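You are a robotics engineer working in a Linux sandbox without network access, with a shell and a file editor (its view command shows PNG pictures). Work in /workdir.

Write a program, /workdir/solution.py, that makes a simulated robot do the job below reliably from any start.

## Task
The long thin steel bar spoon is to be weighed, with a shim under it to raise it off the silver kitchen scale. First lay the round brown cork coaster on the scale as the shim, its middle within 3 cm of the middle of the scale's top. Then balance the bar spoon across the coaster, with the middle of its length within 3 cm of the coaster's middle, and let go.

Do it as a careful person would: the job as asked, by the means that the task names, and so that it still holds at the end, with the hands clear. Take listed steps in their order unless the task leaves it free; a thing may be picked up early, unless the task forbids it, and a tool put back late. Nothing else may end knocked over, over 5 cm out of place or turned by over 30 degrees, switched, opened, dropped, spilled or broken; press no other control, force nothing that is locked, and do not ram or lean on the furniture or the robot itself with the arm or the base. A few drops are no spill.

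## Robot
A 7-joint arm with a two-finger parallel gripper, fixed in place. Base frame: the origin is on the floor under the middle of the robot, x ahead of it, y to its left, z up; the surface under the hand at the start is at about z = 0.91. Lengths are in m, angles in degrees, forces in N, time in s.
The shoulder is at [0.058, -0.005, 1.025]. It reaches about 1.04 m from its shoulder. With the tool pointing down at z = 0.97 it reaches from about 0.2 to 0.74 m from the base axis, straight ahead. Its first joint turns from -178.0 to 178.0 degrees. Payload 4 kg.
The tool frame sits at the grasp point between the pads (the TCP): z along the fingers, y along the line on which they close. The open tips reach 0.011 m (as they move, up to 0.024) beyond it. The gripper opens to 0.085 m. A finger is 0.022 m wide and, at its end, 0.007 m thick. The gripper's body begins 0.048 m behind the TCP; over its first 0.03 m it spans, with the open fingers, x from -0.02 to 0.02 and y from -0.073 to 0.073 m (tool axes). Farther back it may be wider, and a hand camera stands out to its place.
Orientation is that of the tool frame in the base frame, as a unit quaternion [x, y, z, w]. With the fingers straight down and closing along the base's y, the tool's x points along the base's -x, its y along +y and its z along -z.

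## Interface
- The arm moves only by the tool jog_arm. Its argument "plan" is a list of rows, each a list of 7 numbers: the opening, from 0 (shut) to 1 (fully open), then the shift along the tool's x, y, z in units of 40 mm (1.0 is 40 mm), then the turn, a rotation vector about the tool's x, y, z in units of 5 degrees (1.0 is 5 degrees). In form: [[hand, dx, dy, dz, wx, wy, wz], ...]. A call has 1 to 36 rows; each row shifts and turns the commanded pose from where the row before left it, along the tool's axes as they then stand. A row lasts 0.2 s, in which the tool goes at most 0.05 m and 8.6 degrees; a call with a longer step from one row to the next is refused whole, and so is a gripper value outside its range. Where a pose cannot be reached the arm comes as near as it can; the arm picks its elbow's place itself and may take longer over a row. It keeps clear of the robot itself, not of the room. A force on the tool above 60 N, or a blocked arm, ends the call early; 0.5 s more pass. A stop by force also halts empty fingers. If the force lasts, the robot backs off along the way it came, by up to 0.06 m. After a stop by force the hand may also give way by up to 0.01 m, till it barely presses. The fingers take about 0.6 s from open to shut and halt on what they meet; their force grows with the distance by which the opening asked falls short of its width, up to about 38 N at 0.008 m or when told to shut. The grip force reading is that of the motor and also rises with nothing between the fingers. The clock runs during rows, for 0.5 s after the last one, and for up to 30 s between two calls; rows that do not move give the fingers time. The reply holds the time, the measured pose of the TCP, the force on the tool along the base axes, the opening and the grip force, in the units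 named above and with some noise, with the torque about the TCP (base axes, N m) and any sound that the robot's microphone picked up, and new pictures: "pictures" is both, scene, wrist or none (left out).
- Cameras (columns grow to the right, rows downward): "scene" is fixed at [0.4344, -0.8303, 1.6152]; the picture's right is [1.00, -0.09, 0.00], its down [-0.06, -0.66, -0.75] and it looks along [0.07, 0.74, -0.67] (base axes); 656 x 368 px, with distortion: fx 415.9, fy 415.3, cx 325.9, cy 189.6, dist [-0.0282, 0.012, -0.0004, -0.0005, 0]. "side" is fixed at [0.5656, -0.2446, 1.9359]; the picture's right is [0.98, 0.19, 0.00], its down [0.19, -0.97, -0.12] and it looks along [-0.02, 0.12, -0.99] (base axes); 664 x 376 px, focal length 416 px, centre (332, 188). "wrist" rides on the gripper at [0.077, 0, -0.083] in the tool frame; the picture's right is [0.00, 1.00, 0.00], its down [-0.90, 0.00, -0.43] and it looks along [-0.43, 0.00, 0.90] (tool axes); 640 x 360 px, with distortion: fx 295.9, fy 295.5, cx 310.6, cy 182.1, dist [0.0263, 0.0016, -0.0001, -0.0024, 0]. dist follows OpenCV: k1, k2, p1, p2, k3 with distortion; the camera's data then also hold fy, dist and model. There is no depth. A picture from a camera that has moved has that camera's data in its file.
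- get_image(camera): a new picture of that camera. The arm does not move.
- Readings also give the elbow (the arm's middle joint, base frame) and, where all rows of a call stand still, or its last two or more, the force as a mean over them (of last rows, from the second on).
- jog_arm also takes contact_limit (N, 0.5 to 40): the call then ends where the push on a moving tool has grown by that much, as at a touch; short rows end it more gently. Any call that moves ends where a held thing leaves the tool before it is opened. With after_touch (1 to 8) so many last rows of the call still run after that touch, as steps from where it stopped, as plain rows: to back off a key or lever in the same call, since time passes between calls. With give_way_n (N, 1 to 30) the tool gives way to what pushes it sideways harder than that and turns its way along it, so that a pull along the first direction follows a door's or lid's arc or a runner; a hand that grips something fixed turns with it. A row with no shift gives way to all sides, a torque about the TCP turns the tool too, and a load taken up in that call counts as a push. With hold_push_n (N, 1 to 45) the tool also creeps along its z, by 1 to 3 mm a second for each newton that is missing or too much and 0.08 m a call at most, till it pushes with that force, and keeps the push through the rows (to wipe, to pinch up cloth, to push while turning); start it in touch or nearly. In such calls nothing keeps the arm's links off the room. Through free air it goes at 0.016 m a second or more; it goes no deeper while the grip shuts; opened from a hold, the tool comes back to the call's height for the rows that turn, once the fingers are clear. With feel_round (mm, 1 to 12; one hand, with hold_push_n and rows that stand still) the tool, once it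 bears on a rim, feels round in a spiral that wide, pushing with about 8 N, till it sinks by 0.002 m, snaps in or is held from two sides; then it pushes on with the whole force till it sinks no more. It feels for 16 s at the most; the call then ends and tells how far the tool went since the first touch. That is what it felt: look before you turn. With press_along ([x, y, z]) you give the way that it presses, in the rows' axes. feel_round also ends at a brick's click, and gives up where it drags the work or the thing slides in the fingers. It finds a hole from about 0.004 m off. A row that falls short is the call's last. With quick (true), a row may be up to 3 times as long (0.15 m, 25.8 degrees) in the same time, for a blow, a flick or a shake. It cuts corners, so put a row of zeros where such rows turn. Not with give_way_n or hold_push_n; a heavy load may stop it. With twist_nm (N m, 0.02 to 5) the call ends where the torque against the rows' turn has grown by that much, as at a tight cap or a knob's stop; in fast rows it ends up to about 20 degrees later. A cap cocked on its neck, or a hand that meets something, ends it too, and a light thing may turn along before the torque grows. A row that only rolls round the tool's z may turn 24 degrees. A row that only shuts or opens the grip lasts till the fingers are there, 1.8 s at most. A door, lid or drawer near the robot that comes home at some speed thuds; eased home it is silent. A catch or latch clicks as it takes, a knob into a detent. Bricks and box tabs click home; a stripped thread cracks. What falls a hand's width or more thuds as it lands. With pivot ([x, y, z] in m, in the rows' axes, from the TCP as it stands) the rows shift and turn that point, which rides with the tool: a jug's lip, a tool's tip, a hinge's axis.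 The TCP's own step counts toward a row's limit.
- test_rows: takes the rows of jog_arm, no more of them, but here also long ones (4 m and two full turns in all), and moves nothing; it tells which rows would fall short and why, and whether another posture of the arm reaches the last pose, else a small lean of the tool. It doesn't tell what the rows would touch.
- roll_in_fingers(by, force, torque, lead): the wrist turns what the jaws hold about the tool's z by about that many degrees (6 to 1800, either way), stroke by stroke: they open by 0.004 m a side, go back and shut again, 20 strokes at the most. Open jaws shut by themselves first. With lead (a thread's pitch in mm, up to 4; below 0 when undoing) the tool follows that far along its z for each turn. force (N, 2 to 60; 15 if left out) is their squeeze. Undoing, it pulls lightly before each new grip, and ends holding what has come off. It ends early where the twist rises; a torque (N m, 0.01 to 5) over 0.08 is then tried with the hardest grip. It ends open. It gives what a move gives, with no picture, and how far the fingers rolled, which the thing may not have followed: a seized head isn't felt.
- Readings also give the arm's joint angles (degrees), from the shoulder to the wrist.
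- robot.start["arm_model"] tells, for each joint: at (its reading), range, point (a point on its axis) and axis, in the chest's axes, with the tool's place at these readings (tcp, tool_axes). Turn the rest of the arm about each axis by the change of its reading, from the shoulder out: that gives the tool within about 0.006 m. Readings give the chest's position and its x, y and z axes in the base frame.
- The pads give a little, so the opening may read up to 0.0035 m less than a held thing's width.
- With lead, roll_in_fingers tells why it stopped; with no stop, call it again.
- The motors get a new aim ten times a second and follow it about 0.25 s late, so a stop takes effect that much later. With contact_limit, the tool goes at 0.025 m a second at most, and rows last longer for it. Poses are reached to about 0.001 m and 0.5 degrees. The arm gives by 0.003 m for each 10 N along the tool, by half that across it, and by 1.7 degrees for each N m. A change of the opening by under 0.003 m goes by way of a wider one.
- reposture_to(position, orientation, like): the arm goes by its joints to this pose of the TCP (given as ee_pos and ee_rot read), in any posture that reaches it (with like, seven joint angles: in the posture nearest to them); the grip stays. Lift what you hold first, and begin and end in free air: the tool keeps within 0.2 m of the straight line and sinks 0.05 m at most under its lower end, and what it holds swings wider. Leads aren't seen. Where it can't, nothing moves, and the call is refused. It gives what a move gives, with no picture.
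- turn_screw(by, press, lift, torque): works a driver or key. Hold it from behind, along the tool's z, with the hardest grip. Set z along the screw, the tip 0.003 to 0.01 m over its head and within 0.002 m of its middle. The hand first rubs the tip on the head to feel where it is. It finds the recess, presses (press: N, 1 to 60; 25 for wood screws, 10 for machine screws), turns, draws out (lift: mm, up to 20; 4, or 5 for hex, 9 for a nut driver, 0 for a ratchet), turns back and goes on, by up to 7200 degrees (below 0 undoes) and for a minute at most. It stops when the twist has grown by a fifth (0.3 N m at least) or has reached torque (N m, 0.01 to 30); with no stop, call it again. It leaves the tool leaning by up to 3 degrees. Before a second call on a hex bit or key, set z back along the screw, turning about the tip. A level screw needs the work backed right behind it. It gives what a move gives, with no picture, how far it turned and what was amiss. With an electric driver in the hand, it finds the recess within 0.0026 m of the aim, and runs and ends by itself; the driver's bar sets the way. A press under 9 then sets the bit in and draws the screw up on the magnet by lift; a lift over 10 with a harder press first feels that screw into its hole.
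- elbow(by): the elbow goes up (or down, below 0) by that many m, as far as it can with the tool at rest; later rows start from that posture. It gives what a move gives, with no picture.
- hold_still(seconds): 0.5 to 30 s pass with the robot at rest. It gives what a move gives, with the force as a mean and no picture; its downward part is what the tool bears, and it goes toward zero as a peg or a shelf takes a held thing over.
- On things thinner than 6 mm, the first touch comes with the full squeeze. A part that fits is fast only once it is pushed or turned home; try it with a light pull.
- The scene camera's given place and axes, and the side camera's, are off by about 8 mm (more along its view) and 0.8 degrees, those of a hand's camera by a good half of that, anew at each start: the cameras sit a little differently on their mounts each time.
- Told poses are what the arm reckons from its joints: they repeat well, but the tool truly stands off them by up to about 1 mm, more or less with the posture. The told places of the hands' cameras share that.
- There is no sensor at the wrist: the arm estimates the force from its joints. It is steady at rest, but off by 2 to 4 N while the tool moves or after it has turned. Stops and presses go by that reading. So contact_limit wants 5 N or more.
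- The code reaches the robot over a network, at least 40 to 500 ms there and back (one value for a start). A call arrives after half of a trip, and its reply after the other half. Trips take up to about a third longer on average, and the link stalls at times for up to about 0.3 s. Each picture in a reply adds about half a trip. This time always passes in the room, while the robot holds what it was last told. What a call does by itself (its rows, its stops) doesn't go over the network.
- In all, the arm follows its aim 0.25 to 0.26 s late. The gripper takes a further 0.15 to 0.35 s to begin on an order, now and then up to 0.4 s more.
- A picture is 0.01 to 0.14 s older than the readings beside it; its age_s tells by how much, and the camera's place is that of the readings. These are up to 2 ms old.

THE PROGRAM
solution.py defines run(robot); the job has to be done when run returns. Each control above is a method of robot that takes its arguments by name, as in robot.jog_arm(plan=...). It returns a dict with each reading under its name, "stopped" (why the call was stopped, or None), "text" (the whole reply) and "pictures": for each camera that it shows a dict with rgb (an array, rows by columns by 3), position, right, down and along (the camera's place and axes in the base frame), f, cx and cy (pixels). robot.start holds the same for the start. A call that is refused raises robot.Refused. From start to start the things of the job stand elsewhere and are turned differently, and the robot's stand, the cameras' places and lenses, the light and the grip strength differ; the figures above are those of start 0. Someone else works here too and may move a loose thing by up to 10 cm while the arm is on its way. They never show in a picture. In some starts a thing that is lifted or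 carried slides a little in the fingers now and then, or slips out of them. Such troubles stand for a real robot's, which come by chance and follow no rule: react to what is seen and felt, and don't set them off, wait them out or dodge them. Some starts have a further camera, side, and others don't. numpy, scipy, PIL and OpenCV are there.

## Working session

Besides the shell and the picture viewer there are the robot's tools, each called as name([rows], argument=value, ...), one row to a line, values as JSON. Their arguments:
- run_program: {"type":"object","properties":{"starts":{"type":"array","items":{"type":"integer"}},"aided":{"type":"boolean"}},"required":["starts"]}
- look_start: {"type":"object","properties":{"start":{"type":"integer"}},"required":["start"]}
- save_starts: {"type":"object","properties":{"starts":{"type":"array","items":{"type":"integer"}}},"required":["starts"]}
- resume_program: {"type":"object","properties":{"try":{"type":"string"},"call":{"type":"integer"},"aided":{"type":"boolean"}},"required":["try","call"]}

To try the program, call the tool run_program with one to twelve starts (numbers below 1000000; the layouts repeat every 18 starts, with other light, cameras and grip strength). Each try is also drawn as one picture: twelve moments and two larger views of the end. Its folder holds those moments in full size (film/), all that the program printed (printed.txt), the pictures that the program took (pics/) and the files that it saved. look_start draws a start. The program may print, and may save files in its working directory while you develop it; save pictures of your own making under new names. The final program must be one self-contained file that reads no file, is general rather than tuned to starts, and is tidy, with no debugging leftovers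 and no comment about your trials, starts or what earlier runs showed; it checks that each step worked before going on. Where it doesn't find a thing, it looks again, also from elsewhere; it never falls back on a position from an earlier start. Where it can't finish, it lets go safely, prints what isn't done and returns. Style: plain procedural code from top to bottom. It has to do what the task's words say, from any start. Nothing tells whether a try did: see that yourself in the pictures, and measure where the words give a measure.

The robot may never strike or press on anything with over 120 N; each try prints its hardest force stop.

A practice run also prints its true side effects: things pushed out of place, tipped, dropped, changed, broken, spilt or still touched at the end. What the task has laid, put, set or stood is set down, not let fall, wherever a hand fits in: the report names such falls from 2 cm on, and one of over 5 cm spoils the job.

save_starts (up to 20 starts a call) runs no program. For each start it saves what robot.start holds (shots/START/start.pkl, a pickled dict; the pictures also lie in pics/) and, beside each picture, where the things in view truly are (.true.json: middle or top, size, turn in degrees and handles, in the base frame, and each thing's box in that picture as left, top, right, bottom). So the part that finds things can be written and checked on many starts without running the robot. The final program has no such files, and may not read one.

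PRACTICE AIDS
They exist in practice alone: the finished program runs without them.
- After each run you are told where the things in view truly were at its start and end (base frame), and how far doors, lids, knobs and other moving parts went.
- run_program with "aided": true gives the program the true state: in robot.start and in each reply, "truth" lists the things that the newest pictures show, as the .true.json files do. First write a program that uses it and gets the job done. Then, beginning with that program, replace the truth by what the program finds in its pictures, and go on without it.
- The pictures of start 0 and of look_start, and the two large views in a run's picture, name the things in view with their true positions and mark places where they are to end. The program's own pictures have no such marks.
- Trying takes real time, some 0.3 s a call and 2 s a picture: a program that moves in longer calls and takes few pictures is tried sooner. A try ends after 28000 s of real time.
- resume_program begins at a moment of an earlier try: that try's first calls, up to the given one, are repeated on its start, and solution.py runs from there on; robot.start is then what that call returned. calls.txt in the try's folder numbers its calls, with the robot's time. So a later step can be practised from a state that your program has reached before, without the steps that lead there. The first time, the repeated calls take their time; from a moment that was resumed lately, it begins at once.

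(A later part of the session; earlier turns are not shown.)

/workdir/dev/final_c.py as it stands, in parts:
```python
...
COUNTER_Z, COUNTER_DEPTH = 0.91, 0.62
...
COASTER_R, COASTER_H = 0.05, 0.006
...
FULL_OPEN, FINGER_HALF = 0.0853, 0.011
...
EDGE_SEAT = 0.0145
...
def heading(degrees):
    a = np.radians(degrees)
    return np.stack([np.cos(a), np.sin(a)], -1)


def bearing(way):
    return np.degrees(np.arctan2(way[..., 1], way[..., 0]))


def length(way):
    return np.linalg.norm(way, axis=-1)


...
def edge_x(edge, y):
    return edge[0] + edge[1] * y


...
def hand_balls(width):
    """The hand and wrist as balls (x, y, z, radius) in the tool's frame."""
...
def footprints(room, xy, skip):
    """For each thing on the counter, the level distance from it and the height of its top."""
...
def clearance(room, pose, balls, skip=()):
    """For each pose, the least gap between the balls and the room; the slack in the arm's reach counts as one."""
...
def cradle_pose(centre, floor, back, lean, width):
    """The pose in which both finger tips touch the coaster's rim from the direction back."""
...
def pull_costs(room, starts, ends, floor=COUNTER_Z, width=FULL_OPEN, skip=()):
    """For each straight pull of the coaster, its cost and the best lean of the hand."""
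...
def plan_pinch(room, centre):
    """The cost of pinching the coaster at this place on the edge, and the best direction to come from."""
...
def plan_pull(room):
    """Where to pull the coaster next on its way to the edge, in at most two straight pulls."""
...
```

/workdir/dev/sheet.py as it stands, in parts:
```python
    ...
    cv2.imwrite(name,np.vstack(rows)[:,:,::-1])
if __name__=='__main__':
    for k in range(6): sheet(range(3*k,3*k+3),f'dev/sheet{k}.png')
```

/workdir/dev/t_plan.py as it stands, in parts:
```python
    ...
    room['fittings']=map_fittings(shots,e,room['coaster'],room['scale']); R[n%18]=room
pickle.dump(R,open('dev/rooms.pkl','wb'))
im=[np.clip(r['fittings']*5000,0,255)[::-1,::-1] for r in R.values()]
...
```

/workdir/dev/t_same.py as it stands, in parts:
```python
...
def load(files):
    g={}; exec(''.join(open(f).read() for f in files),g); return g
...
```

```bash
cd /workdir/dev; cp final_c.py ../solution.py; cat > t_mc.py <<'E'
import sys,time
exec(open(sys.argv[1]).read())
import pickle,data
np.set_printoptions(precision=3,suppress=True)
DEBUG=[]
rooms=pickle.load(open('rooms.pkl','rb'))
def moved(room,rng):
    while True:
        c=room['coaster']+rng.uniform(0.04,0.1)*heading(rng.uniform(0,360))
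        rim=np.min([d for d,_ in footprints(room,c[None],())])-COASTER_R
        if rim>0.0 and 0.05<c[0]-room['edge'][0]<0.565: return c
def play(room):
    worst=[9,9]; path=[]
    for k in range(5):
        c=room['coaster']
        if c[0]-edge_x(room['edge'],c[1])<EDGE_SEAT+0.006 and plan_pinch(room,c)[0]<0.6: break
        g=plan_pull(room); cost,lean=pull_costs(room,c[None],g[None]); back=bearing(c-g)
        cs=c+np.linspace(-0.015/length(g-c),1,30)[:,None]*(g-c)
        gap=clearance(room,cradle_pose(cs,COUNTER_Z,back,lean[0],FULL_OPEN),hand_balls(FULL_OPEN)).min()
        rim=np.min([d for d,_ in footprints(room,cs[3:],())])-0.05
        worst=np.minimum(worst,[gap,rim]); path.append((g,round(back),int(lean[0]),round(gap*1000),round(rim*1000))); room['coaster']=g
    return worst,path
if __name__=='__main__':
  part=int(sys.argv[2]); res=[]
  for n,room in list(rooms.items())[part::2]:
    rng=np.random.default_rng(n); bad=0
    for i in range(int(sys.argv[3])):
        r=dict(room); r['coaster']=c=moved(room,rng); w,path=play(r); res.append((n,c,w))
        if w.min()<0: bad+=1; print('  ',n,c,(w*1000).round(),path,flush=True)
    print(n,room['coaster'],'bad',bad,flush=True)
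  pickle.dump(res,open(f'mc{part}.pkl','wb'))
E
python - <<'E'
import pickle
r=pickle.load(open('/workdir/dev/rooms.pkl','rb')); print(list(r)); print({k:(v if k!='fittings' else v.shape) for k,v in list(r.values())[0].items()})
E
export OMP_NUM_THREADS=1; (timeout 550 python t_mc.py final_c.py 0 20 > mc0.txt 2>&1 &) ; timeout 550 python t_mc.py final_c.py 1 20 > mc1.txt 2>&1; sleep 5; cat mc0.txt mc1.txt | sed 's/array//g' | cut -c1-220
```

```text
[0, 1, 2, 3, 4, 5, 6, 7, 8, 9, 10, 11, 12, 13, 14, 15, 16, 17]
{'edge': array([0.38, 0.  ]), 'coaster': array([ 0.481, -0.051]), 'scale': array([  0.555,  -0.36 , 101.   ]), 'spoon': array([0.73 , 0.097, 0.   , 0.913]), 'posts': [(array([ 0.77 , -0.003]), 0.032, 0.15), (array([ 0.83, -0.33]), 0.08, 0.27)], 'fittings': (213, 250)}
0 [ 0.481 -0.051] bad 0
   2 [ 0.669 -0.039] [-5. 13.] [(([0.65, 0.02]), -72, 0, -5, 13), (([ 0.395, -0.06 ]), 17, 32, 11, 13)]
   2 [ 0.567 -0.138] [ 5. -2.] [(([ 0.55, -0.06]), -78, 32, 5, -2), (([ 0.395, -0.06 ]), 0, 0, 44, 83)]
2 [ 0.626 -0.099] bad 2
4 [ 0.499 -0.136] bad 0
6 [ 0.404 -0.098] bad 0
8 [ 0.553 -0.134] bad 0
   10 [ 0.623 -0.101] [-2. 10.] [(([ 0.57, -0.08]), -22, 32, -2, 10), (([ 0.395, -0.1  ]), 7, 32, 12, 18)]
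   10 [ 0.642 -0.051] [-15.   6.] [(([ 0.61, -0.1 ]), 57, 0, -15, 6), (([0.395, 0.   ]), -25, 32, 2, 7)]
   10 [ 0.636 -0.044] [-6.  6.] [(([ 0.61, -0.1 ]), 65, 0, -6, 6), (([0.395, 0.   ]), -25, 32, 2, 7)]
   10 [0.612 0.012] [-4.  9.] [(([ 0.395, -0.15 ]), 37, 18, -4, 9)]
   10 [0.553 0.012] [-4.  7.] [(([ 0.395, -0.15 ]), 46, 18, -4, 7)]
10 [ 0.579 -0.033] bad 5
12 [ 0.382 -0.032] bad 0
   14 [ 0.731 -0.166] [-11.  13.] [(([ 0.345, -0.16 ]), -1, 18, -11, 13)]
14 [ 0.763 -0.122] bad 1
   16 [ 0.555 -0.09 ] [-0.  3.] [(([0.345, 0.02 ]), -28, 18, 0, 3)]
16 [ 0.479 -0.037] bad 1
1 [ 0.506 -0.03 ] bad 0
3 [ 0.657 -0.016] bad 0
   5 [ 0.704 -0.189] [-1.  1.] [(([ 0.62, -0.1 ]), -46, 32, -1, 1), (([ 0.445, -0.1  ]), 0, 0, 39, 72)]
   5 [ 0.741 -0.119] [-11.   6.] [(([ 0.7 , -0.18]), 56, 18, -11, 6), (([ 0.445, -0.04 ]), -29, 32, 2, 8)]
   5 [ 0.731 -0.129] [-17.  15.] [(([ 0.76, -0.08]), -120, 0, -17, 15), (([ 0.445, -0.04 ]), -7, 32, 7, 26)]
   5 [ 0.633 -0.176] [-3.  1.] [(([ 0.445, -0.17 ]), -2, 18, -3, 1)]
5 [ 0.649 -0.13 ] bad 4
   7 [ 0.681 -0.293] [-6.  8.] [(([ 0.63, -0.18]), -66, 32, -6, 17), (([ 0.395, -0.16 ]), -5, 32, 4, 8)]
   7 [ 0.632 -0.161] [-1.  3.] [(([ 0.395, -0.17 ]), 2, 18, -1, 3)]
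   7 [ 0.577 -0.25 ] [-3. -2.] [(([ 0.55, -0.16]), -73, 18, -3, -2), (([ 0.395, -0.16 ]), 0, 0, 11, 9)]
   7 [ 0.678 -0.28 ] [-3.  8.] [(([ 0.63, -0.18]), -64, 32, -3, 20), (([ 0.395, -0.16 ]), -5, 32, 4, 8)]
   7 [ 0.681 -0.245] [-20.   3.] [(([ 0.67, -0.16]), -82, 18, -20, 3), (([ 0.63, -0.18]), 27, 32, 5, 8), (([ 0.395, -0.16 ]), -5, 32, 4, 8)]
7 [ 0.619 -0.246] bad 5
   9 [0.922 0.026] [-62.   4.] [(([0.81, 0.04]), -7, 32, -62, 4), (([0.51, 0.04]), 0, 32, 7, 14), (([ 0.395, -0.05 ]), 38, 0, 36, 42)]
   9 [0.93  0.023] [-70.   3.] [(([0.81, 0.04]), -8, 32, -70, 3), (([0.51, 0.04]), 0, 32, 7, 14), (([ 0.395, -0.05 ]), 38, 0, 36, 42)]
   9 [0.913 0.096] [-57.  10.] [(([0.83, 0.08]), 11, 32, -57, 10), (([0.57, 0.06]), 4, 32, 22, 31), (([ 0.395, -0.05 ]), 32, 0, 21, 25)]
   9 [0.87  0.033] [-10.   2.] [(([0.75, 0.04]), -3, 32, -10, 2), (([0.395, 0.04 ]), 0, 18, 13, 14)]
   9 [0.929 0.02 ] [-69.  -0.] [(([0.79, 0.04]), -8, 32, -69, 0), (([0.53, 0.04]), 0, 32, 8, 14), (([ 0.395, -0.05 ]), 34, 0, 25, 29)]
   9 [0.801 0.03 ] [-4.  3.] [(([0.75, 0.06]), -31, 32, -4, 3), (([0.395, 0.03 ]), 5, 18, 19, 19)]
   9 [0.898 0.088] [-41.  19.] [(([0.83, 0.08]), 6, 32, -41, 19), (([0.57, 0.06]), 4, 32, 22, 31), (([ 0.395, -0.05 ]), 32, 0, 21, 25)]
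   9 [0.896 0.057] [-38.  25.] [(([0.83, 0.06]), -3, 32, -38, 27), (([0.57, 0.06]), 0, 32, 26, 31), (([ 0.395, -0.05 ]), 32, 0, 21, 25)]
   9 [0.805 0.024] [-4. -3.] [(([0.75, 0.08]), -45, 32, -4, -3), (([0.395, 0.03 ]), 8, 18, 22, 29)]
   9 [0.787 0.026] [-4. -0.] [(([0.75, 0.06]), -43, 32, -4, 0), (([0.395, 0.03 ]), 5, 18, 19, 19)]
   9 [0.924 0.106] [-69.  -0.] [(([0.85, 0.1 ]), 4, 32, -69, 0), (([0.57, 0.06]), 8, 32, 3, 12), (([ 0.395, -0.05 ]), 32, 0, 21, 25)]
   9 [0.867 0.105] [-14.   1.] [(([0.75, 0.08]), 12, 32, -14, 1), (([0.395, 0.03 ]), 8, 18, 22, 29)]
   9 [0.786 0.026] [-1.  7.] [(([0.55, 0.06]), -8, 32, -1, 7), (([ 0.395, -0.05 ]), 35, 0, 24, 34)]
   9 [0.933 0.076] [-74.  12.] [(([0.83, 0.06]), 9, 32, -74, 12), (([0.57, 0.06]), 0, 32, 26, 31), (([ 0.395, -0.05 ]), 32, 0, 21, 25)]
   9 [0.909 0.089] [-52.  16.] [(([0.85, 0.08]), 9, 32, -52, 16), (([0.57, 0.06]), 4, 32, 6, 31), (([ 0.395, -0.05 ]), 32, 0, 21, 25)]
   9 [0.889 0.041] [-29.   9.] [(([0.85, 0.04]), 2, 32, -29, 9), (([0.57, 0.06]), -4, 32, 7, 9), (([ 0.395, -0.05 ]), 32, 0, 21, 25)]
9 [0.85  0.068] bad 16
11 [ 0.484 -0.058] bad 0
13 [ 0.557 -0.042] bad 0
   15 [0.483 0.16 ] [11. -1.] [(([0.46, 0.14]), 41, 0, 11, -1), (([ 0.445, -0.04 ]), 85, 0, 19, 27)]
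15 [0.497 0.094] bad 1
   17 [ 0.773 -0.115] [-5. 11.] [(([ 0.72, -0.16]), 41, 32, -5, 11), (([ 0.445, -0.11 ]), -10, 18, 28, 34)]
   17 [ 0.794 -0.223] [-22.  -5.] [(([ 0.74, -0.2 ]), -23, 32, -22, -5), (([ 0.445, -0.09 ]), -20, 32, 23, 29)]
   17 [ 0.815 -0.179] [-5. 18.] [(([ 0.64, -0.02]), -42, 32, -5, 18), (([ 0.445, -0.04 ]), 6, 0, 38, 52)]
   17 [ 0.794 -0.202] [-5. 13.] [(([ 0.76, -0.2 ]), -3, 32, -5, 13), (([ 0.445, -0.1  ]), -18, 32, 16, 30)]
17 [ 0.754 -0.176] bad 4
```

```bash
cd /workdir/dev; ls; wc -l p*.py; cat build.sh final.sh; cat p1_head.py
```

```text
bak
brief.py
build.sh
cache_q.pkl
cache_r.pkl
cache_s.pkl
data.py
e1.py
e2.py
e3.py
e4.py
e5.py
e6.py
e7.py
final.sh
final_a.py
final_b.py
final_c.py
lib0.py
lib_dbg.py
lib_v2.py
lib_v3.py
m.png
mc0.pkl
mc0.txt
mc1.pkl
mc1.txt
mont.py
mounts.pkl
o_020.txt
o_b110.txt
o_bright.txt
o_cool.txt
o_dark.txt
o_plain.txt
o_s.txt
o_v2.txt
o_v3.txt
o_warm.txt
p0_debug.py
p1_camera.py
p1_head.py
p2_find.py
p2b_spoon.py
p2b_spoon_v1.py
p2b_spoon_v2.py
p2b_spoon_v3.py
p2b_spoon_v4.py
p2c_room.py
p3_plan.py
p4_job.py
p4_job_old.py
p4_job_v2.py
p9_debug.py
picdata.py
picmont.py
rooms.pkl
sc1.py
sc2.py
sheet.py
sheet0.png
sheet1.png
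sheet2.png
sheet3.png
sheet4.png
sheet5.png
shotmont.py
spdata.py
t_112.py
t_143.py
t_143b.py
t_cache.py
t_cal.py
t_cal9.py
t_co.py
t_col.py
t_conf.py
t_cork.py
t_edge.py
t_expo.py
t_feat.py
t_find.py
t_gl.py
t_ik.py
t_mc.py
t_mos.py
t_par.py
t_plan.py
t_plan2.py
t_room.py
t_same.py
t_sc.py
t_shaft.py
t_shaft2.py
t_shape.py
t_side.py
t_side2.py
t_sp.py
t_sp2.py
t_sp2_v2.py
t_sp2_v3.py
t_stress.py
t_strip.py
t_strip2.py
tab.py
vis0.py
x_aim.py
x_drag.py
x_f1.py
x_fault.py
x_repo.py
x_rolled.py
x_rolled121.py
x_trace.py
    16 p0_debug.py
   120 p1_camera.py
    74 p1_head.py
   171 p2_find.py
   174 p2b_spoon.py
    91 p2b_spoon_v1.py
   125 p2b_spoon_v2.py
   128 p2b_spoon_v3.py
   134 p2b_spoon_v4.py
    89 p2c_room.py
   241 p3_plan.py
   395 p4_job.py
   285 p4_job_old.py
   356 p4_job_v2.py
     4 p9_debug.py
    10 picdata.py
    10 picmont.py
  2423 total
cd /workdir/dev; cat p0_debug.py p1_head.py p1_camera.py p2_find.py p2b_spoon.py p2c_room.py p3_plan.py p4_job.py p9_debug.py $1 > ../solution.py
cd /workdir/dev
cat p1_head.py p1_camera.py p2_find.py p2b_spoon.py p2c_room.py p3_plan.py p4_job.py | grep -vE '^\s*(DEBUG\.append|LOG|REPORT|SHOTS\.append|SAVE)\(' > ../solution.py
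"""Lay the cork coaster on the kitchen scale and balance the bar spoon across it.

The coaster is wider than the gripper opens, so it is drawn to the counter's edge and pinched where it overhangs.
All looking is done with the hand camera. A pose is a pair of the TCP's position and the tool's axes (columns).
"""
from itertools import combinations, product

import cv2
import numpy as np
from scipy import ndimage
from scipy.optimize import least_squares
from scipy.signal import fftconvolve
from scipy.spatial.transform import Rotation

# The room and the things in it (m).
COUNTER_Z, COUNTER_DEPTH = 0.91, 0.62
STONE_RGB = np.array([58, 48, 37])
SHELF_SETBACK, SHELF_Z = 0.37, 1.375
COASTER_R, COASTER_H = 0.05, 0.006
SCALE_HALF, SCALE_CORNER, SCALE_Z = np.array([0.085, 0.11]), 0.02, COUNTER_Z + 0.018
SCALE_BUTTON = np.array([0.056, -0.085])
SPOON_HALF, SHAFT_H = 0.145, 0.003
SPOON_ENDS = ((0.1255, (0.02, 0.0124)), (-0.1365, (0.0085, 0.008)))
GLASS_R, GLASS_H = 0.032, 0.15
FRUIT_R, FRUIT_H = 0.08, 0.27
WORK_AREA, MAP_STEP = ((0.25, -0.62), (1.1, 0.38)), 0.004

# The robot.
FULL_OPEN, FINGER_HALF = 0.0853, 0.011
SHOULDER, WRIST_BACK = np.array([0.058, -0.005, 1.025]), 0.31
DOWN_POSTURE = [-18, 0, 0, 85, 0, 85, 15]
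LEVEL_POSTURE = [-70, 40, 8, 128, -62, 100, -95]
UP = np.array([0, 0, 1.0])

# How the job is done.
HIGH_Z, CARRY_Z = 1.12, 0.981
TIP_GAP = 0.0025
EDGE_SEAT = 0.0145
CARRY_DIP = 35
SPOON_OPENING = 0.23
GOOD_OFFSET, MOST_OFFSET = 0.017, 0.026
SURVEY = ((0.40, -0.10, 1.19, 0, 14), (0.38, 0.10, 1.19, 20, 14), (0.50, 0.12, 1.19, 10, 28),
          (0.58, 0.12, 1.15, 0, 46), (0.58, -0.10, 1.15, 0, 46), (0.50, -0.10, 1.19, 0, 28),
          (0.57, -0.31, 1.15, -10, 46), (0.48, -0.33, 1.19, -15, 28), (0.36, -0.30, 1.19, -30, 14))
SURVEY_SHIFTS = ((0, 0, 0), (-0.02, 0.04, -0.03), (-0.03, -0.04, 0.02))
ASIDES = [(0, 0), (-0.05, 0.07), (0.04, -0.08)]


class Trouble(Exception):
    """A step did not work."""


class Unseen(Trouble):
    """A thing does not show where it was."""


def heading(degrees):
    a = np.radians(degrees)
    return np.stack([np.cos(a), np.sin(a)], -1)


def bearing(way):
    return np.degrees(np.arctan2(way[..., 1], way[..., 0]))


def length(way):
    return np.linalg.norm(way, axis=-1)


def at_height(xy, z):
    xy = np.asarray(xy, float)
    return np.concatenate([xy, np.broadcast_to(z, xy.shape[:-1])[..., None]], -1)
```

```bash
cd /workdir/dev; cat p3_plan.py
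```

```text
# ---------------------------------------------------------------- poses, and room for them

def pointing_down(yaw, lean):
    """Tool axes with the fingers down, their tips leaning toward yaw, and the camera on that side."""
    out, down = np.sin(np.radians(lean)), np.cos(np.radians(lean))
    x, z = at_height(down * heading(yaw), out), at_height(out * heading(yaw), -down)
    return np.stack([x, np.cross(z, x), z], -1)


def pointing_level(yaw, dip):
    """Tool axes with one finger over the other, pointing toward yaw and down by dip; the camera is on the left."""
    x = at_height(heading(yaw + 90), 0)
    z = at_height(np.cos(np.radians(dip)) * heading(yaw), -np.sin(np.radians(dip)))
    return np.stack([x, np.cross(z, x), z], -1)


def shifted(pose, by):
    return pose[0] + by, pose[1]


def between(start, end, shares):
    """Poses on the straight way from one pose to another."""
    turn = Rotation.from_matrix(start[1].T @ end[1]).as_rotvec()
    turns = Rotation.from_rotvec(np.outer(shares, turn)).as_matrix()
    return start[0] + np.outer(shares, end[0] - start[0]), start[1] @ turns


def hand_balls(width):
    """The hand and wrist as balls (x, y, z, radius) in the tool's frame."""
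    gap, tip = width / 2, tip_reach(width)
    knuckle = 0.04 + 0.28 * gap
    half = [(-0.006, gap + 0.0035, tip - 0.005, 0.005), (0.006, gap + 0.0035, tip - 0.005, 0.005),
            (0, gap + 0.004, tip - 0.022, 0.011), (0, knuckle, tip - 0.06, 0.021), (0, knuckle, -0.075, 0.021),
            (0.055, 0.03, -0.148, 0.03)]
    middle = [(0, 0, -0.075, 0.035), (-0.03, 0, -0.098, 0.028), (0.078, 0, -0.093, 0.023), (0, 0, -0.125, 0.043),
              (0, 0, -0.18, 0.043), (0, 0, -0.24, 0.048), (0, 0, -WRIST_BACK, 0.055)]
    return np.array(half + [(x, -y, z, r) for x, y, z, r in half] + middle)


def fittings_distance(room, xy):
    cell = np.moveaxis((xy - WORK_AREA[0]) / MAP_STEP, -1, 0)
    return ndimage.map_coordinates(room["fittings"], cell, order=1, mode="nearest")


def footprints(room, xy, skip):
    """For each thing on the counter, the level distance from it and the height of its top."""
    prints = [(fittings_distance(room, xy), COUNTER_Z + 0.006)]
    prints += [(length(xy - middle) - radius - 0.006, COUNTER_Z + height) for middle, radius, height in room["posts"]]
    scale, spoon = room["scale"], room["spoon"]
    if "scale" not in skip:
        prints.append((scale_distance(scale, xy), SCALE_Z))
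    button = SCALE_BUTTON @ np.array([heading(scale[2]), heading(scale[2] + 90)])
    prints += [(length(xy - scale[:2] - side * button) - 0.01, SCALE_Z + 0.003) for side in (-1, 1)]
    if "spoon" not in skip:
        along, across = (xy - spoon[:2]) @ heading(spoon[2]), (xy - spoon[:2]) @ heading(spoon[2] + 90)
        shaft = np.hypot(np.maximum(np.abs(along) - SPOON_HALF, 0), across) - 0.003
        ends = np.minimum(np.hypot(along - 0.126, across) - 0.015, np.hypot(along + 0.136, across) - 0.009)
        prints.append((np.minimum(shaft, ends), spoon[3] + 0.005))
    return prints


def wrist_reach(pose):
    return length(pose[0] - WRIST_BACK * pose[1][..., 2] - SHOULDER)


def clearance(room, pose, balls, skip=()):
    """For each pose, the least gap between the balls and the room; the slack in the arm's reach counts as one."""
    points = pose[0][..., None, :] + balls[:, :3] @ np.swapaxes(pose[1], -1, -2)
    xy, z = points[..., :2], points[..., 2]
    inside = xy[..., 0] - edge_x(room["edge"], xy[..., 1])
    sides = [(distance, z - top) for distance, top in footprints(room, xy, skip)]
    sides += [(SHELF_SETBACK - inside, SHELF_Z - z), (COUNTER_DEPTH - inside, 0 * z)]
    gaps = [np.hypot(np.maximum(a, 0), np.maximum(b, 0)) + np.minimum(np.maximum(a, b), 0) for a, b in sides]
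    reach = wrist_reach(pose)
    return np.minimum((np.min(gaps, 0) - balls[:, 3]).min(-1), np.minimum(0.705 - reach, reach - 0.265))


def crowding(gap):
    """The cost of a gap: none from 25 mm on, 1 at a touch and steeply more beyond."""
    return np.maximum(1 - gap / 0.025, 0) ** 3 + 1000 * np.maximum(-gap, 0)


def pose_above(room, pose, balls, skip=()):
    """A pose above all but the tallest things from which the hand gets straight down to this one."""
    low, shares = shifted(pose, 0.03 * UP), np.linspace(0, 1, 10)
    options = [(at_height(pose[0][:2] - [back, 0], HIGH_Z), pose[1]) for back in (0, 0.04, 0.08, 0.12, 0.16)]
    costs = [crowding(clearance(room, between(low, high, shares), balls, skip)).sum() for high in options]
    return options[np.argmin(costs + 0.01 * np.arange(len(options)))]


def cradle_pose(centre, floor, back, lean, width):
    """The pose in which both finger tips touch the coaster's rim from the direction back."""
    axes = pointing_down(back, lean)
    behind = np.sqrt(COASTER_R ** 2 - width ** 2 / 4) + (COASTER_H - TIP_GAP) * np.tan(np.radians(lean))
    corner = at_height(centre + behind * heading(back), floor + TIP_GAP)
    position = corner - axes @ [-FINGER_HALF, 0, tip_reach(width)]
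    return position, np.where((np.abs(back) > 95)[..., None, None], axes * [-1, -1, 1], axes)


def pull_costs(room, starts, ends, floor=COUNTER_Z, width=FULL_OPEN, skip=()):
    """For each straight pull of the coaster, its cost and the best lean of the hand."""
    span, back = length(starts - ends), bearing(starts - ends)[:, None]
    centres = starts[:, None] + np.linspace(0, 1, 12)[:, None] * (ends - starts)[:, None]
    rim = np.min([distance for distance, top in footprints(room, centres, skip) if top > floor], 0) - COASTER_R
    seat = centres[..., 0] - edge_x(room["edge"], centres[..., 1])
    overhang = np.maximum(EDGE_SEAT - 0.002 - seat[:, 1:].min(1), 0)
    cost = span * (0.3 + 4 * crowding(rim).mean(1) + 8000 * overhang)
    centres[:, 0] += 0.015 * heading(back[:, 0])
    leans, hand = np.array([0, 18, 32]), []
    for lean in leans:
        tight = crowding(clearance(room, cradle_pose(centres, floor, back, lean, width), hand_balls(width), skip))
        hand.append(4 * span * tight.mean(1) + 0.3 * tight[:, 0] + 0.002 * lean)
    return cost + np.min(hand, 0) + 0.001 * np.maximum(np.abs(back[:, 0]) - 45, 0), leans[np.argmin(hand, 0)]


def pinch_pose(room, centre, yaw):
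    """The pose that has the overhanging part of the coaster between the pads, just clear of the counter's edge."""
    axes = pointing_level(yaw, 0)
    depth = centre[0] - edge_x(room["edge"], centre[1]) + 0.004 + FINGER_HALF * np.sin(np.radians(yaw))
    tip = at_height(centre - depth * np.array([1, np.tan(np.radians(0.55 * yaw))]), COUNTER_Z + COASTER_H / 2)
    return tip - tip_reach(0) * axes[:, 2], axes


def plan_pinch(room, centre):
    """The cost of pinching the coaster at this place on the edge, and the best direction to come from."""
    options = []
    for yaw in range(25, 60, 5):
        pose = pinch_pose(room, centre, yaw)
        poses = pose[0] - np.outer([0, 0.03, 0.06], pose[1][:, 2]), pose[1]
        gap = min(clearance(room, poses, hand_balls(0.03)).min(), 0.51 - wrist_reach(pose), wrist_reach(pose) - 0.275)
        options.append((0.5 * crowding(gap) + 0.003 * abs(yaw - 40), yaw))
    return min(options)


def plan_pull(room):
    """Where to pull the coaster next on its way to the edge, in at most two straight pulls."""
    coaster, edge = room["coaster"], room["edge"]
    goals = np.array([(edge_x(edge, y) + EDGE_SEAT, y) for y in np.arange(-0.34, 0.14, 0.01)])
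    at_goal = np.array([plan_pinch(room, goal)[0] for goal in goals])
    direct = pull_costs(room, np.tile(coaster, (len(goals), 1)), goals)[0] + at_goal
    if direct.min() < 0.3:
        return goals[direct.argmin()]
    vias = grid((edge[0] + 0.03, -0.4), (coaster[0] + 0.1, 0.25), 0.02).reshape(-1, 2)
    vias = vias[length(vias - coaster) > 0.025]
    first = pull_costs(room, np.tile(coaster, (len(vias), 1)), vias)[0]
    best = (direct.min(), goals[direct.argmin()])
    for k in np.argsort(first + 0.3 * vias[:, 0])[:150]:
        second = pull_costs(room, np.tile(vias[k], (len(goals[::2]), 1)), goals[::2])[0] + at_goal[::2]
        cost = 0.1 + first[k] + second.min()
        if cost < best[0]:
            best = (cost, vias[k])
    DEBUG.append(('pull', round(best[0], 2), round(direct.min(), 2)))
    return best[1]


def set_down_pose(middle, floor, yaw, held):
    """The pose in which the dipped coaster's far rim all but touches the floor; held is its middle in the hand."""
    axes = pointing_level(yaw, CARRY_DIP)
    far_rim = at_height(middle + (COASTER_R - 0.001) * heading(yaw), floor + 0.006)
    return far_rim - axes @ (held + [0, 0, COASTER_R]), axes


def plan_set_down(room, held):
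    """The direction in which the hand is to point over the scale."""
    options = []
    for yaw in range(5, 60, 5):
        pose = set_down_pose(room["scale"][:2], SCALE_Z, yaw, held)
        gap = clearance(room, pose, hand_balls(0.025), ["scale"])
        options.append((crowding(gap) + abs(wrist_reach(pose) - 0.48), yaw))
    return min(options)[1]


def grasp_pose(spoon, yaw, lean, offset):
    """The pose with the shut finger tips on what the spoon lies on, offset from its middle toward yaw."""
    axes = pointing_down(yaw, lean)
    tip = at_height(spoon[:2] + offset * heading(yaw), spoon[3] - SHAFT_H + FINGER_HALF * np.sin(np.radians(lean)))
    return tip - tip_reach(0) * axes[:, 2], axes


def plan_grasp(room):
    """The yaw, lean and offset with which the hand has the most room and both fingers get down beside the shaft."""
    spoon, options = room["spoon"], []
    tips = grid((-0.013, -0.02), (0.014, 0.021), 0.0065).reshape(-1, 2)
    for yaw in (spoon[2] + [0, 180] + 180) % 360 - 180:
        for offset in (0, -0.015, 0.015, -0.03, 0.03, -0.045, 0.045, -0.06, 0.06):
            under = spoon[:2] + (tips + [offset, 0]) @ np.array([heading(yaw), heading(yaw + 90)])
            depth = spoon[3] - floor_under(room, under).max()
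            is_unfit = depth < 0.001 or under[:, 0].mean() < edge_x(room["edge"], spoon[1])
            cost = 5 * is_unfit + 0.25 * (depth < 2 * SHAFT_H) + 6 * abs(offset) + max(abs(yaw) - 95, 0)
            for lean in (6, 12, 18, 24):
                pose = shifted(grasp_pose(spoon, yaw, lean, offset), 0.01 * UP)
                gap = clearance(room, pose, hand_balls(SPOON_OPENING * FULL_OPEN), ["spoon", "scale"])
                options.append((cost + crowding(gap) + 0.01 * lean, yaw, lean, offset))
    return min(options)[1:]


def plan_close_look(room, yaw):
    """A pose on the way down to the spoon, leaning as far as there is room so that the spoon's far end shows."""
    poses = [shifted(grasp_pose(room["spoon"], yaw, lean, 0), 0.08 * UP) for lean in (24, 18, 12, 6)]
    return min(poses, key=lambda pose: crowding(clearance(room, pose, hand_balls(SPOON_OPENING * FULL_OPEN))))


def with_spoon(lean, offset):
    """The balls of the hand together with those of the spoon that it holds."""
    position, axes = grasp_pose(np.array([0, 0, 0, SHAFT_H]), 0, lean, offset)
    along = np.linspace(-SPOON_HALF + 0.01, SPOON_HALF - 0.01, 14)
    points = (at_height(np.outer(along, [1, 0]), SHAFT_H) - position) @ axes
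    return np.vstack([hand_balls(0.004), np.column_stack([points, np.where(np.abs(along) > 0.1, 0.012, 0.008)])])


def plan_lay(room, goal, yaw, lean, offset):
    """The pose for laying the spoon at the goal: near the goal's direction, with room all round."""
    options = []
    for new_yaw in range(-90, 91, 5):
        pose = grasp_pose(goal, new_yaw, lean, offset)
        gap = clearance(room, shifted(pose, 0.03 * UP), with_spoon(lean, offset), ["spoon", "scale"])
        askew = abs((new_yaw - goal[2] + 90) % 180 - 90)
        slack = 25 if is_raised(goal) else 0
        options.append((crowding(gap) + 0.02 * max(askew - slack, 0) + 0.002 * abs(new_yaw - yaw), new_yaw))
    return grasp_pose(goal, min(options)[1], lean, offset)


def is_raised(spoon):
    return spoon[3] > COUNTER_Z + 2 * SHAFT_H


def plan_carry(room, start, end, balls):
    """The pose to pass through so that what the hand holds stays over the counter and clear of tall things."""
    options = []
    places = grid((room["edge"][0] + 0.08, -0.35), (0.75, 0.2), 0.05).reshape(-1, 2)
    for place in [(start[0][:2] + end[0][:2]) / 2, *places]:
        for axes in between(start, end, [0, 0.5, 1])[1]:
            via, cost = (at_height(place, start[0][2]), axes), 0
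            for a, b in ((start, via), (via, end)):
                poses = between(a, b, np.linspace(0, 1, 14))
                gaps = clearance(room, poses, balls, ["spoon", "scale"]), fittings_distance(room, poses[0][:, :2])
                cost += 3 * crowding(np.minimum(gaps[0] - 0.01, gaps[1])).mean() + length(a[0] - b[0])
            options.append((cost, via))
    return min(options, key=lambda option: option[0])[1]
```

```bash
cd /workdir/dev; cat p4_job.py
```

```text
# ---------------------------------------------------------------- moving the arm

def pose_of(reply):
    return np.array(reply["ee_pos"]), Rotation.from_quat(reply["ee_rot"]).as_matrix()


def jog(arm, rows, **options):
    """Sends rows of shifts and turns; tells whether the call was stopped early."""
    arm["reply"] = arm["robot"].jog_arm(plan=[[arm["opening"], *map(float, row)] for row in rows], **options)
    if arm["reply"]["stopped"]:
        arm["aim"] = pose_of(arm["reply"])
        LOG('stopped', arm["reply"]["stopped"], arm["aim"][0], arm["reply"]["width"])
    return bool(arm["reply"]["stopped"])


def travel(arm, poses, step, **options):
    """Goes through the poses in straight lines, step m a row; tells whether it was stopped on the way."""
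    rows = []
    for end in poses:
        start, arm["aim"] = arm["aim"], end
        turn = Rotation.from_matrix(start[1].T @ end[1]).as_rotvec(degrees=True)
        count = int(max(length(end[0] - start[0]) / step, length(turn) / min(250 * step, 8))) + 1
        for axes in between(start, end, np.arange(count) / count)[1]:
            rows.append(np.append((end[0] - start[0]) @ axes / 0.04, turn / 5) / count)
    for first in range(0, len(rows), 36):
        if jog(arm, rows[first:first + 36], **options):
            return True
    if length(pose_of(arm["reply"])[0] - arm["aim"][0]) > 0.003:
        jog(arm, np.zeros((2, 6)))
    if length(pose_of(arm["reply"])[0] - arm["aim"][0]) > 0.008:
        LOG('short', arm["aim"][0], arm["reply"]["text"])
        arm["aim"] = pose_of(arm["reply"])
        raise Trouble("a pose was out of reach")
    return False


def move(arm, *poses, step=0.04):
    if travel(arm, poses, step):
        raise Trouble(f"a move was stopped: {arm['reply']['stopped']}")


def touches(arm, pose):
    """Creeps to the pose; tells whether the hand met something on the way."""
    return travel(arm, [pose], 0.004, contact_limit=6)


def set_fingers(arm, opening):
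    """Opens or shuts the fingers and gives the width at which they halt."""
    arm["opening"] = opening
    jog(arm, [np.zeros(6)])
    return arm["reply"]["width"]


def holds(arm):
    return arm["opening"] == 0 and arm["reply"]["width"] > 0.0012


def reposture(arm, pose, posture):
    """Goes by the joints to the pose, or to one higher up if the arm finds no way there."""
    for rise in (0, 0.05, 0.1):
        goal = shifted(pose, rise * UP)
        try:
            arm["reply"] = arm["robot"].reposture_to(position=goal[0].tolist(), like=posture,
                                                     orientation=Rotation.from_matrix(goal[1]).as_quat().tolist())
        except arm["robot"].Refused:
            continue
        arm["aim"] = pose_of(arm["reply"]) if arm["reply"]["stopped"] else goal
        if not arm["reply"]["stopped"]:
            return
        break
    raise Trouble("a change of posture did not work")


def survey_pose(view):
    return np.array(view[:3]), pointing_down(*view[3:])


def snap(arm):
    """A reply with a wrist picture taken at rest. Later moves count from the place read here, so they don't drift."""
    jog(arm, [np.zeros(6)], pictures="wrist")
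    arm["aim"] = pose_of(arm["reply"])[0], arm["aim"][1]
    SHOTS.append(arm["reply"])
    return arm["reply"]


def look(arm):
    return make_shot(snap(arm), arm["mount"])


def look_at(arm, room, xy):
    """A picture of this place from straight above, or from as near to that as the shelf allows."""
    x = np.clip(xy[0] - 0.035, 0.3, room["edge"][0] + 0.24)
    lean = min(25 + np.degrees(np.arctan2(xy[0] - 0.035 - x, 0.32)), 46)
    arm["opening"] = 1.0
    move(arm, (np.array([x, np.clip(xy[1], -0.42, 0.3), HIGH_Z]), pointing_down(0, lean)))
    return look(arm)


def come_down(arm, room, pose, height, skip=()):
    """Brings the empty hand from above to that height over the pose."""
    move(arm, pose_above(room, pose, hand_balls(arm["opening"] * FULL_OPEN), skip))
    move(arm, shifted(pose, 0.03 * UP), shifted(pose, height * UP), step=0.025)


def go_up(arm, room, skip=()):
    pose = arm["aim"]
    move(arm, shifted(pose, 0.03 * UP), step=0.015)
    move(arm, pose_above(room, pose, hand_balls(arm["opening"] * FULL_OPEN), skip))


def release_coaster(arm, floor):
    """Opens the dipped hand, lets the coaster down on the lower finger and draws that out from under it."""
    set_fingers(arm, 0.3)
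    position, axes = arm["aim"]
    back = at_height(-heading(bearing(axes[:, 2])), 0)
    under = -tip_reach(0) * axes[2, 2] + 0.02 * abs(axes[2, 1])
    low = at_height(position[:2], floor + under + 0.003) + 0.01 * back, axes
    if touches(arm, low):
        low = shifted(arm["aim"], 0.003 * UP)
    move(arm, low, shifted(low, 0.045 * back), step=0.005)


def leave_level(arm):
    """Draws the level hand back and up, and turns it to point down again."""
    position, axes = arm["aim"]
    if position[2] < HIGH_Z - 0.04:
        back = at_height(-heading(bearing(axes[:, 2])), 0)
        move(arm, (position + 0.03 * back + 0.002 * UP, axes), step=0.015)
        move(arm, (at_height(position[:2], HIGH_Z) + 0.03 * back, axes))
    reposture(arm, (at_height([0.42, np.clip(position[1], -0.3, -0.1)], 1.19), pointing_down(0, 14)), DOWN_POSTURE)


def let_go(arm, room):
    """Sets down what the hand holds and takes the hand up, from wherever it is."""
    is_level = arm["aim"][1][2, 2] > -0.7
    if holds(arm):
        touches(arm, shifted(arm["aim"], (COUNTER_Z - arm["aim"][0][2]) * UP))
        if is_level:
            release_coaster(arm, COUNTER_Z)
        else:
            set_fingers(arm, SPOON_OPENING)
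    if is_level:
        leave_level(arm)
    elif arm["aim"][0][2] < HIGH_Z - 0.02:
        go_up(arm, room, ["spoon", "scale"])


def get_clear(arm, room):
    for _ in range(3):
        try:
            return let_go(arm, room)
        except (Trouble, arm["robot"].Refused) as trouble:
            print(f"The hand is not yet clear: {trouble}")


# ---------------------------------------------------------------- the job

def survey(arm, room):
    """Looks over the whole counter, each time from somewhat other places, and notes where everything is."""
    reposture(arm, survey_pose(SURVEY[0]), DOWN_POSTURE)
    arm["opening"] = 1.0
    aside = np.array(SURVEY_SHIFTS[arm["surveys"] % len(SURVEY_SHIFTS)])
    arm["surveys"] += 1
    replies = []
    for view in SURVEY:
        move(arm, shifted(survey_pose(view), aside))
        replies.append(snap(arm))
    if not arm["mount"].any():
        arm["mount"] = fit_mount([make_shot(reply, arm["mount"]) for reply in replies])
    shots = [make_shot(reply, arm["mount"]) for reply in replies]
    room["gain"] = colour_gain(shots)
    for name in ("edge", "scale", "coaster", "spoon"):
        place = find(room, name, shots, WORK_AREA)
        REPORT(arm, {name: place})
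        if place is None and name not in room:
            raise Trouble(f"the {name} was not found")
        if place is not None:
            room[name] = place
    room.setdefault("spoon's own place", room["spoon"])
    posts = [(find_glass(shots, room["edge"]), GLASS_R, GLASS_H), (find_fruit(shots, room["edge"]), FRUIT_R, FRUIT_H)]
    room["posts"] = [post for post in posts if post[0] is not None]
    room["fittings"] = map_fittings(shots, room["edge"], room["coaster"], room["scale"])
    LOG('posts', [p[0] for p in room["posts"]])


def find(room, name, shots, area):
    if name == "edge":
        return find_edge(shots)
    if name == "scale":
        return find_scale(shots, area)
    return find_coaster(shots, room, area) if name == "coaster" else find_spoon(shots, room, area)


def seek(arm, room, name, shot=None):
    """Finds a thing anew near where it was: in the given picture, else with new ones from above and from aside."""
    last, shots = room[name][:2], []
    for aside in [None] * (shot is not None) + ASIDES:
        shots.append(shot if aside is None else look_at(arm, room, last + aside))
        place = find(room, name, shots, around(last, 0.27))
        REPORT(arm, {name: place})
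        if place is not None:
            room[name] = place
            return shots[-1]
    raise Unseen(f"the {name} is not where it was")


def still_there(room, name, seen):
    """Whether a close look bears out a thing's place. A place found again from above after a doubt is believed."""
    known = room[name][:2]
    if seen is not None and length(seen[:2] - known) < 0.008:
        return True
    doubted, room["doubts"][name] = room["doubts"].get(name), known
    LOG('DOUBT', name, seen, known, doubted)
    return doubted is not None and length(doubted - known) < 0.005


def slide_coaster(arm, room, goal, floor, width=FULL_OPEN):
    """Draws the coaster straight to the goal between the two finger tips, if it still lies where it was seen."""
    start = room["coaster"]
    skip = ["scale"] if scale_distance(room["scale"], goal) < 0 else []
    back, lean = bearing(start - goal), pull_costs(room, start[None], goal[None], floor, width, skip)[1][0]
    first, last = (cradle_pose(xy, floor, back, lean, width) for xy in (start + 0.015 * heading(back), goal))
    LOG('slide', start, goal, back, lean, clearance(room, between(first, last, np.linspace(0, 1, 12)), hand_balls(width), skip).min())
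    arm["opening"] = width / FULL_OPEN
    come_down(arm, room, first, 0.015, skip)
    if not touches(arm, first):
        seen = find_coaster([look(arm)], room, around(start, 0.1), least_in_view=0.15)
        REPORT(arm, {"coaster": seen})
        if still_there(room, "coaster", seen):
            move(arm, first, last, step=0.01)
            move(arm, shifted(last, at_height(0.006 * heading(back), 0)))
            room["coaster"] = goal
    go_up(arm, room, skip)


def pinch_coaster(arm, room, yaw):
    """Takes the coaster by the part that overhangs the edge; gives its middle in the tool's frame."""
    pinch = pinch_pose(room, room["coaster"], yaw)
    ready = shifted(pinch, -0.06 * pinch[1][:, 2])
    reposture(arm, shifted(ready, 0.17 * UP), LEVEL_POSTURE)
    arm["opening"] = 0.35
    move(arm, ready, step=0.025)
    touches(arm, pinch)
    if length(arm["aim"][0] - pinch[0]) > 0.004 or not 0.002 < set_fingers(arm, 0) < 0.009:
        set_fingers(arm, 0.35)
        move(arm, ready, step=0.01)
        raise Trouble("the pinch missed the coaster")
    return (at_height(room["coaster"], COUNTER_Z + COASTER_H / 2) - arm["aim"][0]) @ pinch[1]


def lay_coaster(arm, room):
    """Carries the coaster low from the edge to the scale and lets it down; if the scale has gone, on the counter."""
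    yaw = plan_pinch(room, room["coaster"])[1]
    LOG('pinch', plan_pinch(room, room["coaster"]), room["coaster"], room["edge"])
    held = pinch_coaster(arm, room, yaw)
    inboard = room["coaster"] + [0.035, 0]
    lifted = set_down_pose(inboard, SCALE_Z + 0.012, yaw, held)
    move(arm, shifted(arm["aim"], 0.025 * UP), step=0.01)
    move(arm, lifted, step=0.015)
    goal, floor, last_yaw = room["scale"][:2], SCALE_Z, plan_set_down(room, held)
    move(arm, set_down_pose(goal, floor + 0.012, last_yaw, held), step=0.025)
    seen, in_view, on_edge = snap_outline([look(arm)], scale_outline(), room["scale"], SCALE_Z, (0.009, 0.005, 0.004))
    LOG('scale_from_hand', seen, room["scale"], in_view, on_edge, arm["reply"]["width"])
    if not still_there(room, "scale", seen if in_view > 0.08 and on_edge > 0.6 else None):
        goal, floor, last_yaw = inboard, COUNTER_Z, yaw
        move(arm, lifted, step=0.025)
    touches(arm, set_down_pose(goal, floor, last_yaw, held))
    release_coaster(arm, floor)
    room["coaster"] = goal
    leave_level(arm)
    if floor < SCALE_Z:
        seek(arm, room, "scale")


def carry_spoon(arm, room, goal, balls):
    """Takes the held spoon low over the counter to just above the goal pose."""
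    over, start = (shifted(pose, (CARRY_Z - pose[0][2]) * UP) for pose in (goal, arm["aim"]))
    via = plan_carry(room, start, over, balls)
    LOG('carry', via[0], bearing(via[1][:, 0]), bearing(goal[1][:, 0]))
    move(arm, start, step=0.012)
    move(arm, via, over, step=0.022)


def pinch_spoon(arm, grasp):
    """Feels for what the spoon lies on and shuts the fingers just above it; tells whether they have the shaft."""
    move(arm, shifted(grasp, 0.03 * UP), shifted(grasp, 0.015 * UP), step=0.025)
    if not touches(arm, shifted(grasp, -0.035 * UP)):
        raise Trouble("the fingers met no floor beside the spoon")
    move(arm, shifted(arm["aim"], max(0.0008, grasp[0][2] - 0.009 - arm["aim"][0][2]) * UP))
    return 0.0012 < set_fingers(arm, 0) < 0.008


def set_spoon_down(arm, room, grip, on_coaster):
    """Brings the held spoon down on the coaster, if that is wanted and still there, or else in its own place."""
    balls = with_spoon(*grip[1:])
    if on_coaster:
        lay = plan_lay(room, np.array([*room["coaster"], room["scale"][2], SCALE_Z + COASTER_H + SHAFT_H]), *grip)
        carry_spoon(arm, room, lay, balls)
        seen = find_coaster([look(arm)], room, around(room["coaster"], 0.12), least_in_view=0.3)
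        REPORT(arm, {"coaster": seen})
        on_coaster = still_there(room, "coaster", seen)
    if not on_coaster:
        lay = plan_lay(room, room["spoon's own place"], *grip)
        carry_spoon(arm, room, lay, balls)
    touches(arm, shifted(lay, -0.008 * UP))
    move(arm, shifted(arm["aim"], 0.0005 * UP))
    LOG('release', arm["reply"]["width"], arm["aim"][0] - lay[0])


def spoon_under(room, pose, offset):
    """Where the spoon comes to lie when it leaves the hand in this pose."""
    yaw, tip = bearing(pose[1][:, 0]), pose[0] + tip_reach(0) * pose[1][:, 2]
    spoon = np.append(tip[:2] - offset * heading(yaw), yaw)
    return np.append(spoon, resting_height(room, spoon))


def lay_spoon(arm, room, on_coaster):
    """Takes the spoon by the middle of its shaft, if it still lies where it was seen, sets it down and lets go."""
    grip = plan_grasp(room)
    LOG('grasp', *grip)
    arm["opening"] = SPOON_OPENING
    come_down(arm, room, plan_close_look(room, grip[0]), 0)
    seen = refit_spoon([look(arm)], room["spoon"], 0.012)
    REPORT(arm, {"spoon": seen})
    if (not on_coaster or still_there(room, "spoon", seen)) and pinch_spoon(arm, grasp_pose(room["spoon"], *grip)):
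        try:
            set_spoon_down(arm, room, grip, on_coaster)
        finally:
            room["spoon"] = spoon_under(room, arm["aim"], grip[2])
    set_fingers(arm, SPOON_OPENING)
    go_up(arm, room, ["spoon", "scale"])


def retrieve_spoon(arm, room):
    """Lays a spoon of which only the shaft shows, as when it has rolled on its side, flat in its own place again."""
    spoon = find_shaft([look_at(arm, room, room["spoon"][:2] + aside) for aside in ASIDES], room)
    REPORT(arm, {"spoon": spoon})
    if spoon is None:
        raise Trouble("the spoon is not where it was")
    room["spoon"] = spoon
    lay_spoon(arm, room, on_coaster=False)


def next_step(arm, room):
    """Looks at how things stand and takes one step toward the goal; tells whether the job is done."""
    room["not done"] = "the coaster is not seen on the middle of the scale, so the spoon is not balanced there either"
    shot = seek(arm, room, "coaster")
    if length(room["coaster"] - room["scale"][:2]) < 0.25:
        seek(arm, room, "scale", shot)
    coaster, scale = room["coaster"], room["scale"]
    centred = length(coaster - scale[:2]) < (MOST_OFFSET if is_raised(room["spoon"]) else GOOD_OFFSET)
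    if centred:
        room["not done"] = "the spoon is not seen balanced across the coaster"
    if centred or is_raised(room["spoon"]):
        try:
            seek(arm, room, "spoon", shot if length(room["spoon"][:2] - coaster) < 0.05 else None)
        except Unseen:
            retrieve_spoon(arm, room)
            return False
    rim = scale_distance(scale, coaster)
    if centred and length(room["spoon"][:2] - coaster) < MOST_OFFSET:
        return True
    if centred or is_raised(room["spoon"]):
        lay_spoon(arm, room, on_coaster=centred)
    elif rim < -0.005:
        slide_coaster(arm, room, scale[:2], SCALE_Z)
    elif rim < COASTER_R - 0.006:
        way = coaster + np.outer(np.linspace(0, 1, 100), scale[:2] - coaster)
        slide_coaster(arm, room, way[np.argmax(scale_distance(scale, way) < -0.022)], COUNTER_Z, width=0.04)
    elif coaster[0] - edge_x(room["edge"], coaster[1]) < EDGE_SEAT + 0.006 and plan_pinch(room, coaster)[0] < 0.6:
        lay_coaster(arm, room)
    else:
        slide_coaster(arm, room, plan_pull(room), COUNTER_Z)
    return False


def run(robot):
    arm = {"robot": robot, "reply": robot.start, "aim": pose_of(robot.start), "opening": 1.0,
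           "mount": np.zeros(6), "surveys": 0}
    room = {"doubts": {}, "not done": "neither the coaster nor the spoon has been laid"}
    SAVE(arm)
    for _ in range(20):
        try:
            survey(arm, room)
            for _ in range(10):
                if next_step(arm, room):
                    print("Done: the coaster lies on the middle of the scale, with the spoon balanced across it.")
                    return
        except (Trouble, robot.Refused) as trouble:
            print(f"A step did not work: {trouble}")
            LOG('TROUBLE', trouble)
            get_clear(arm, room)
    print(f"Not done: {room['not done']}.")
```

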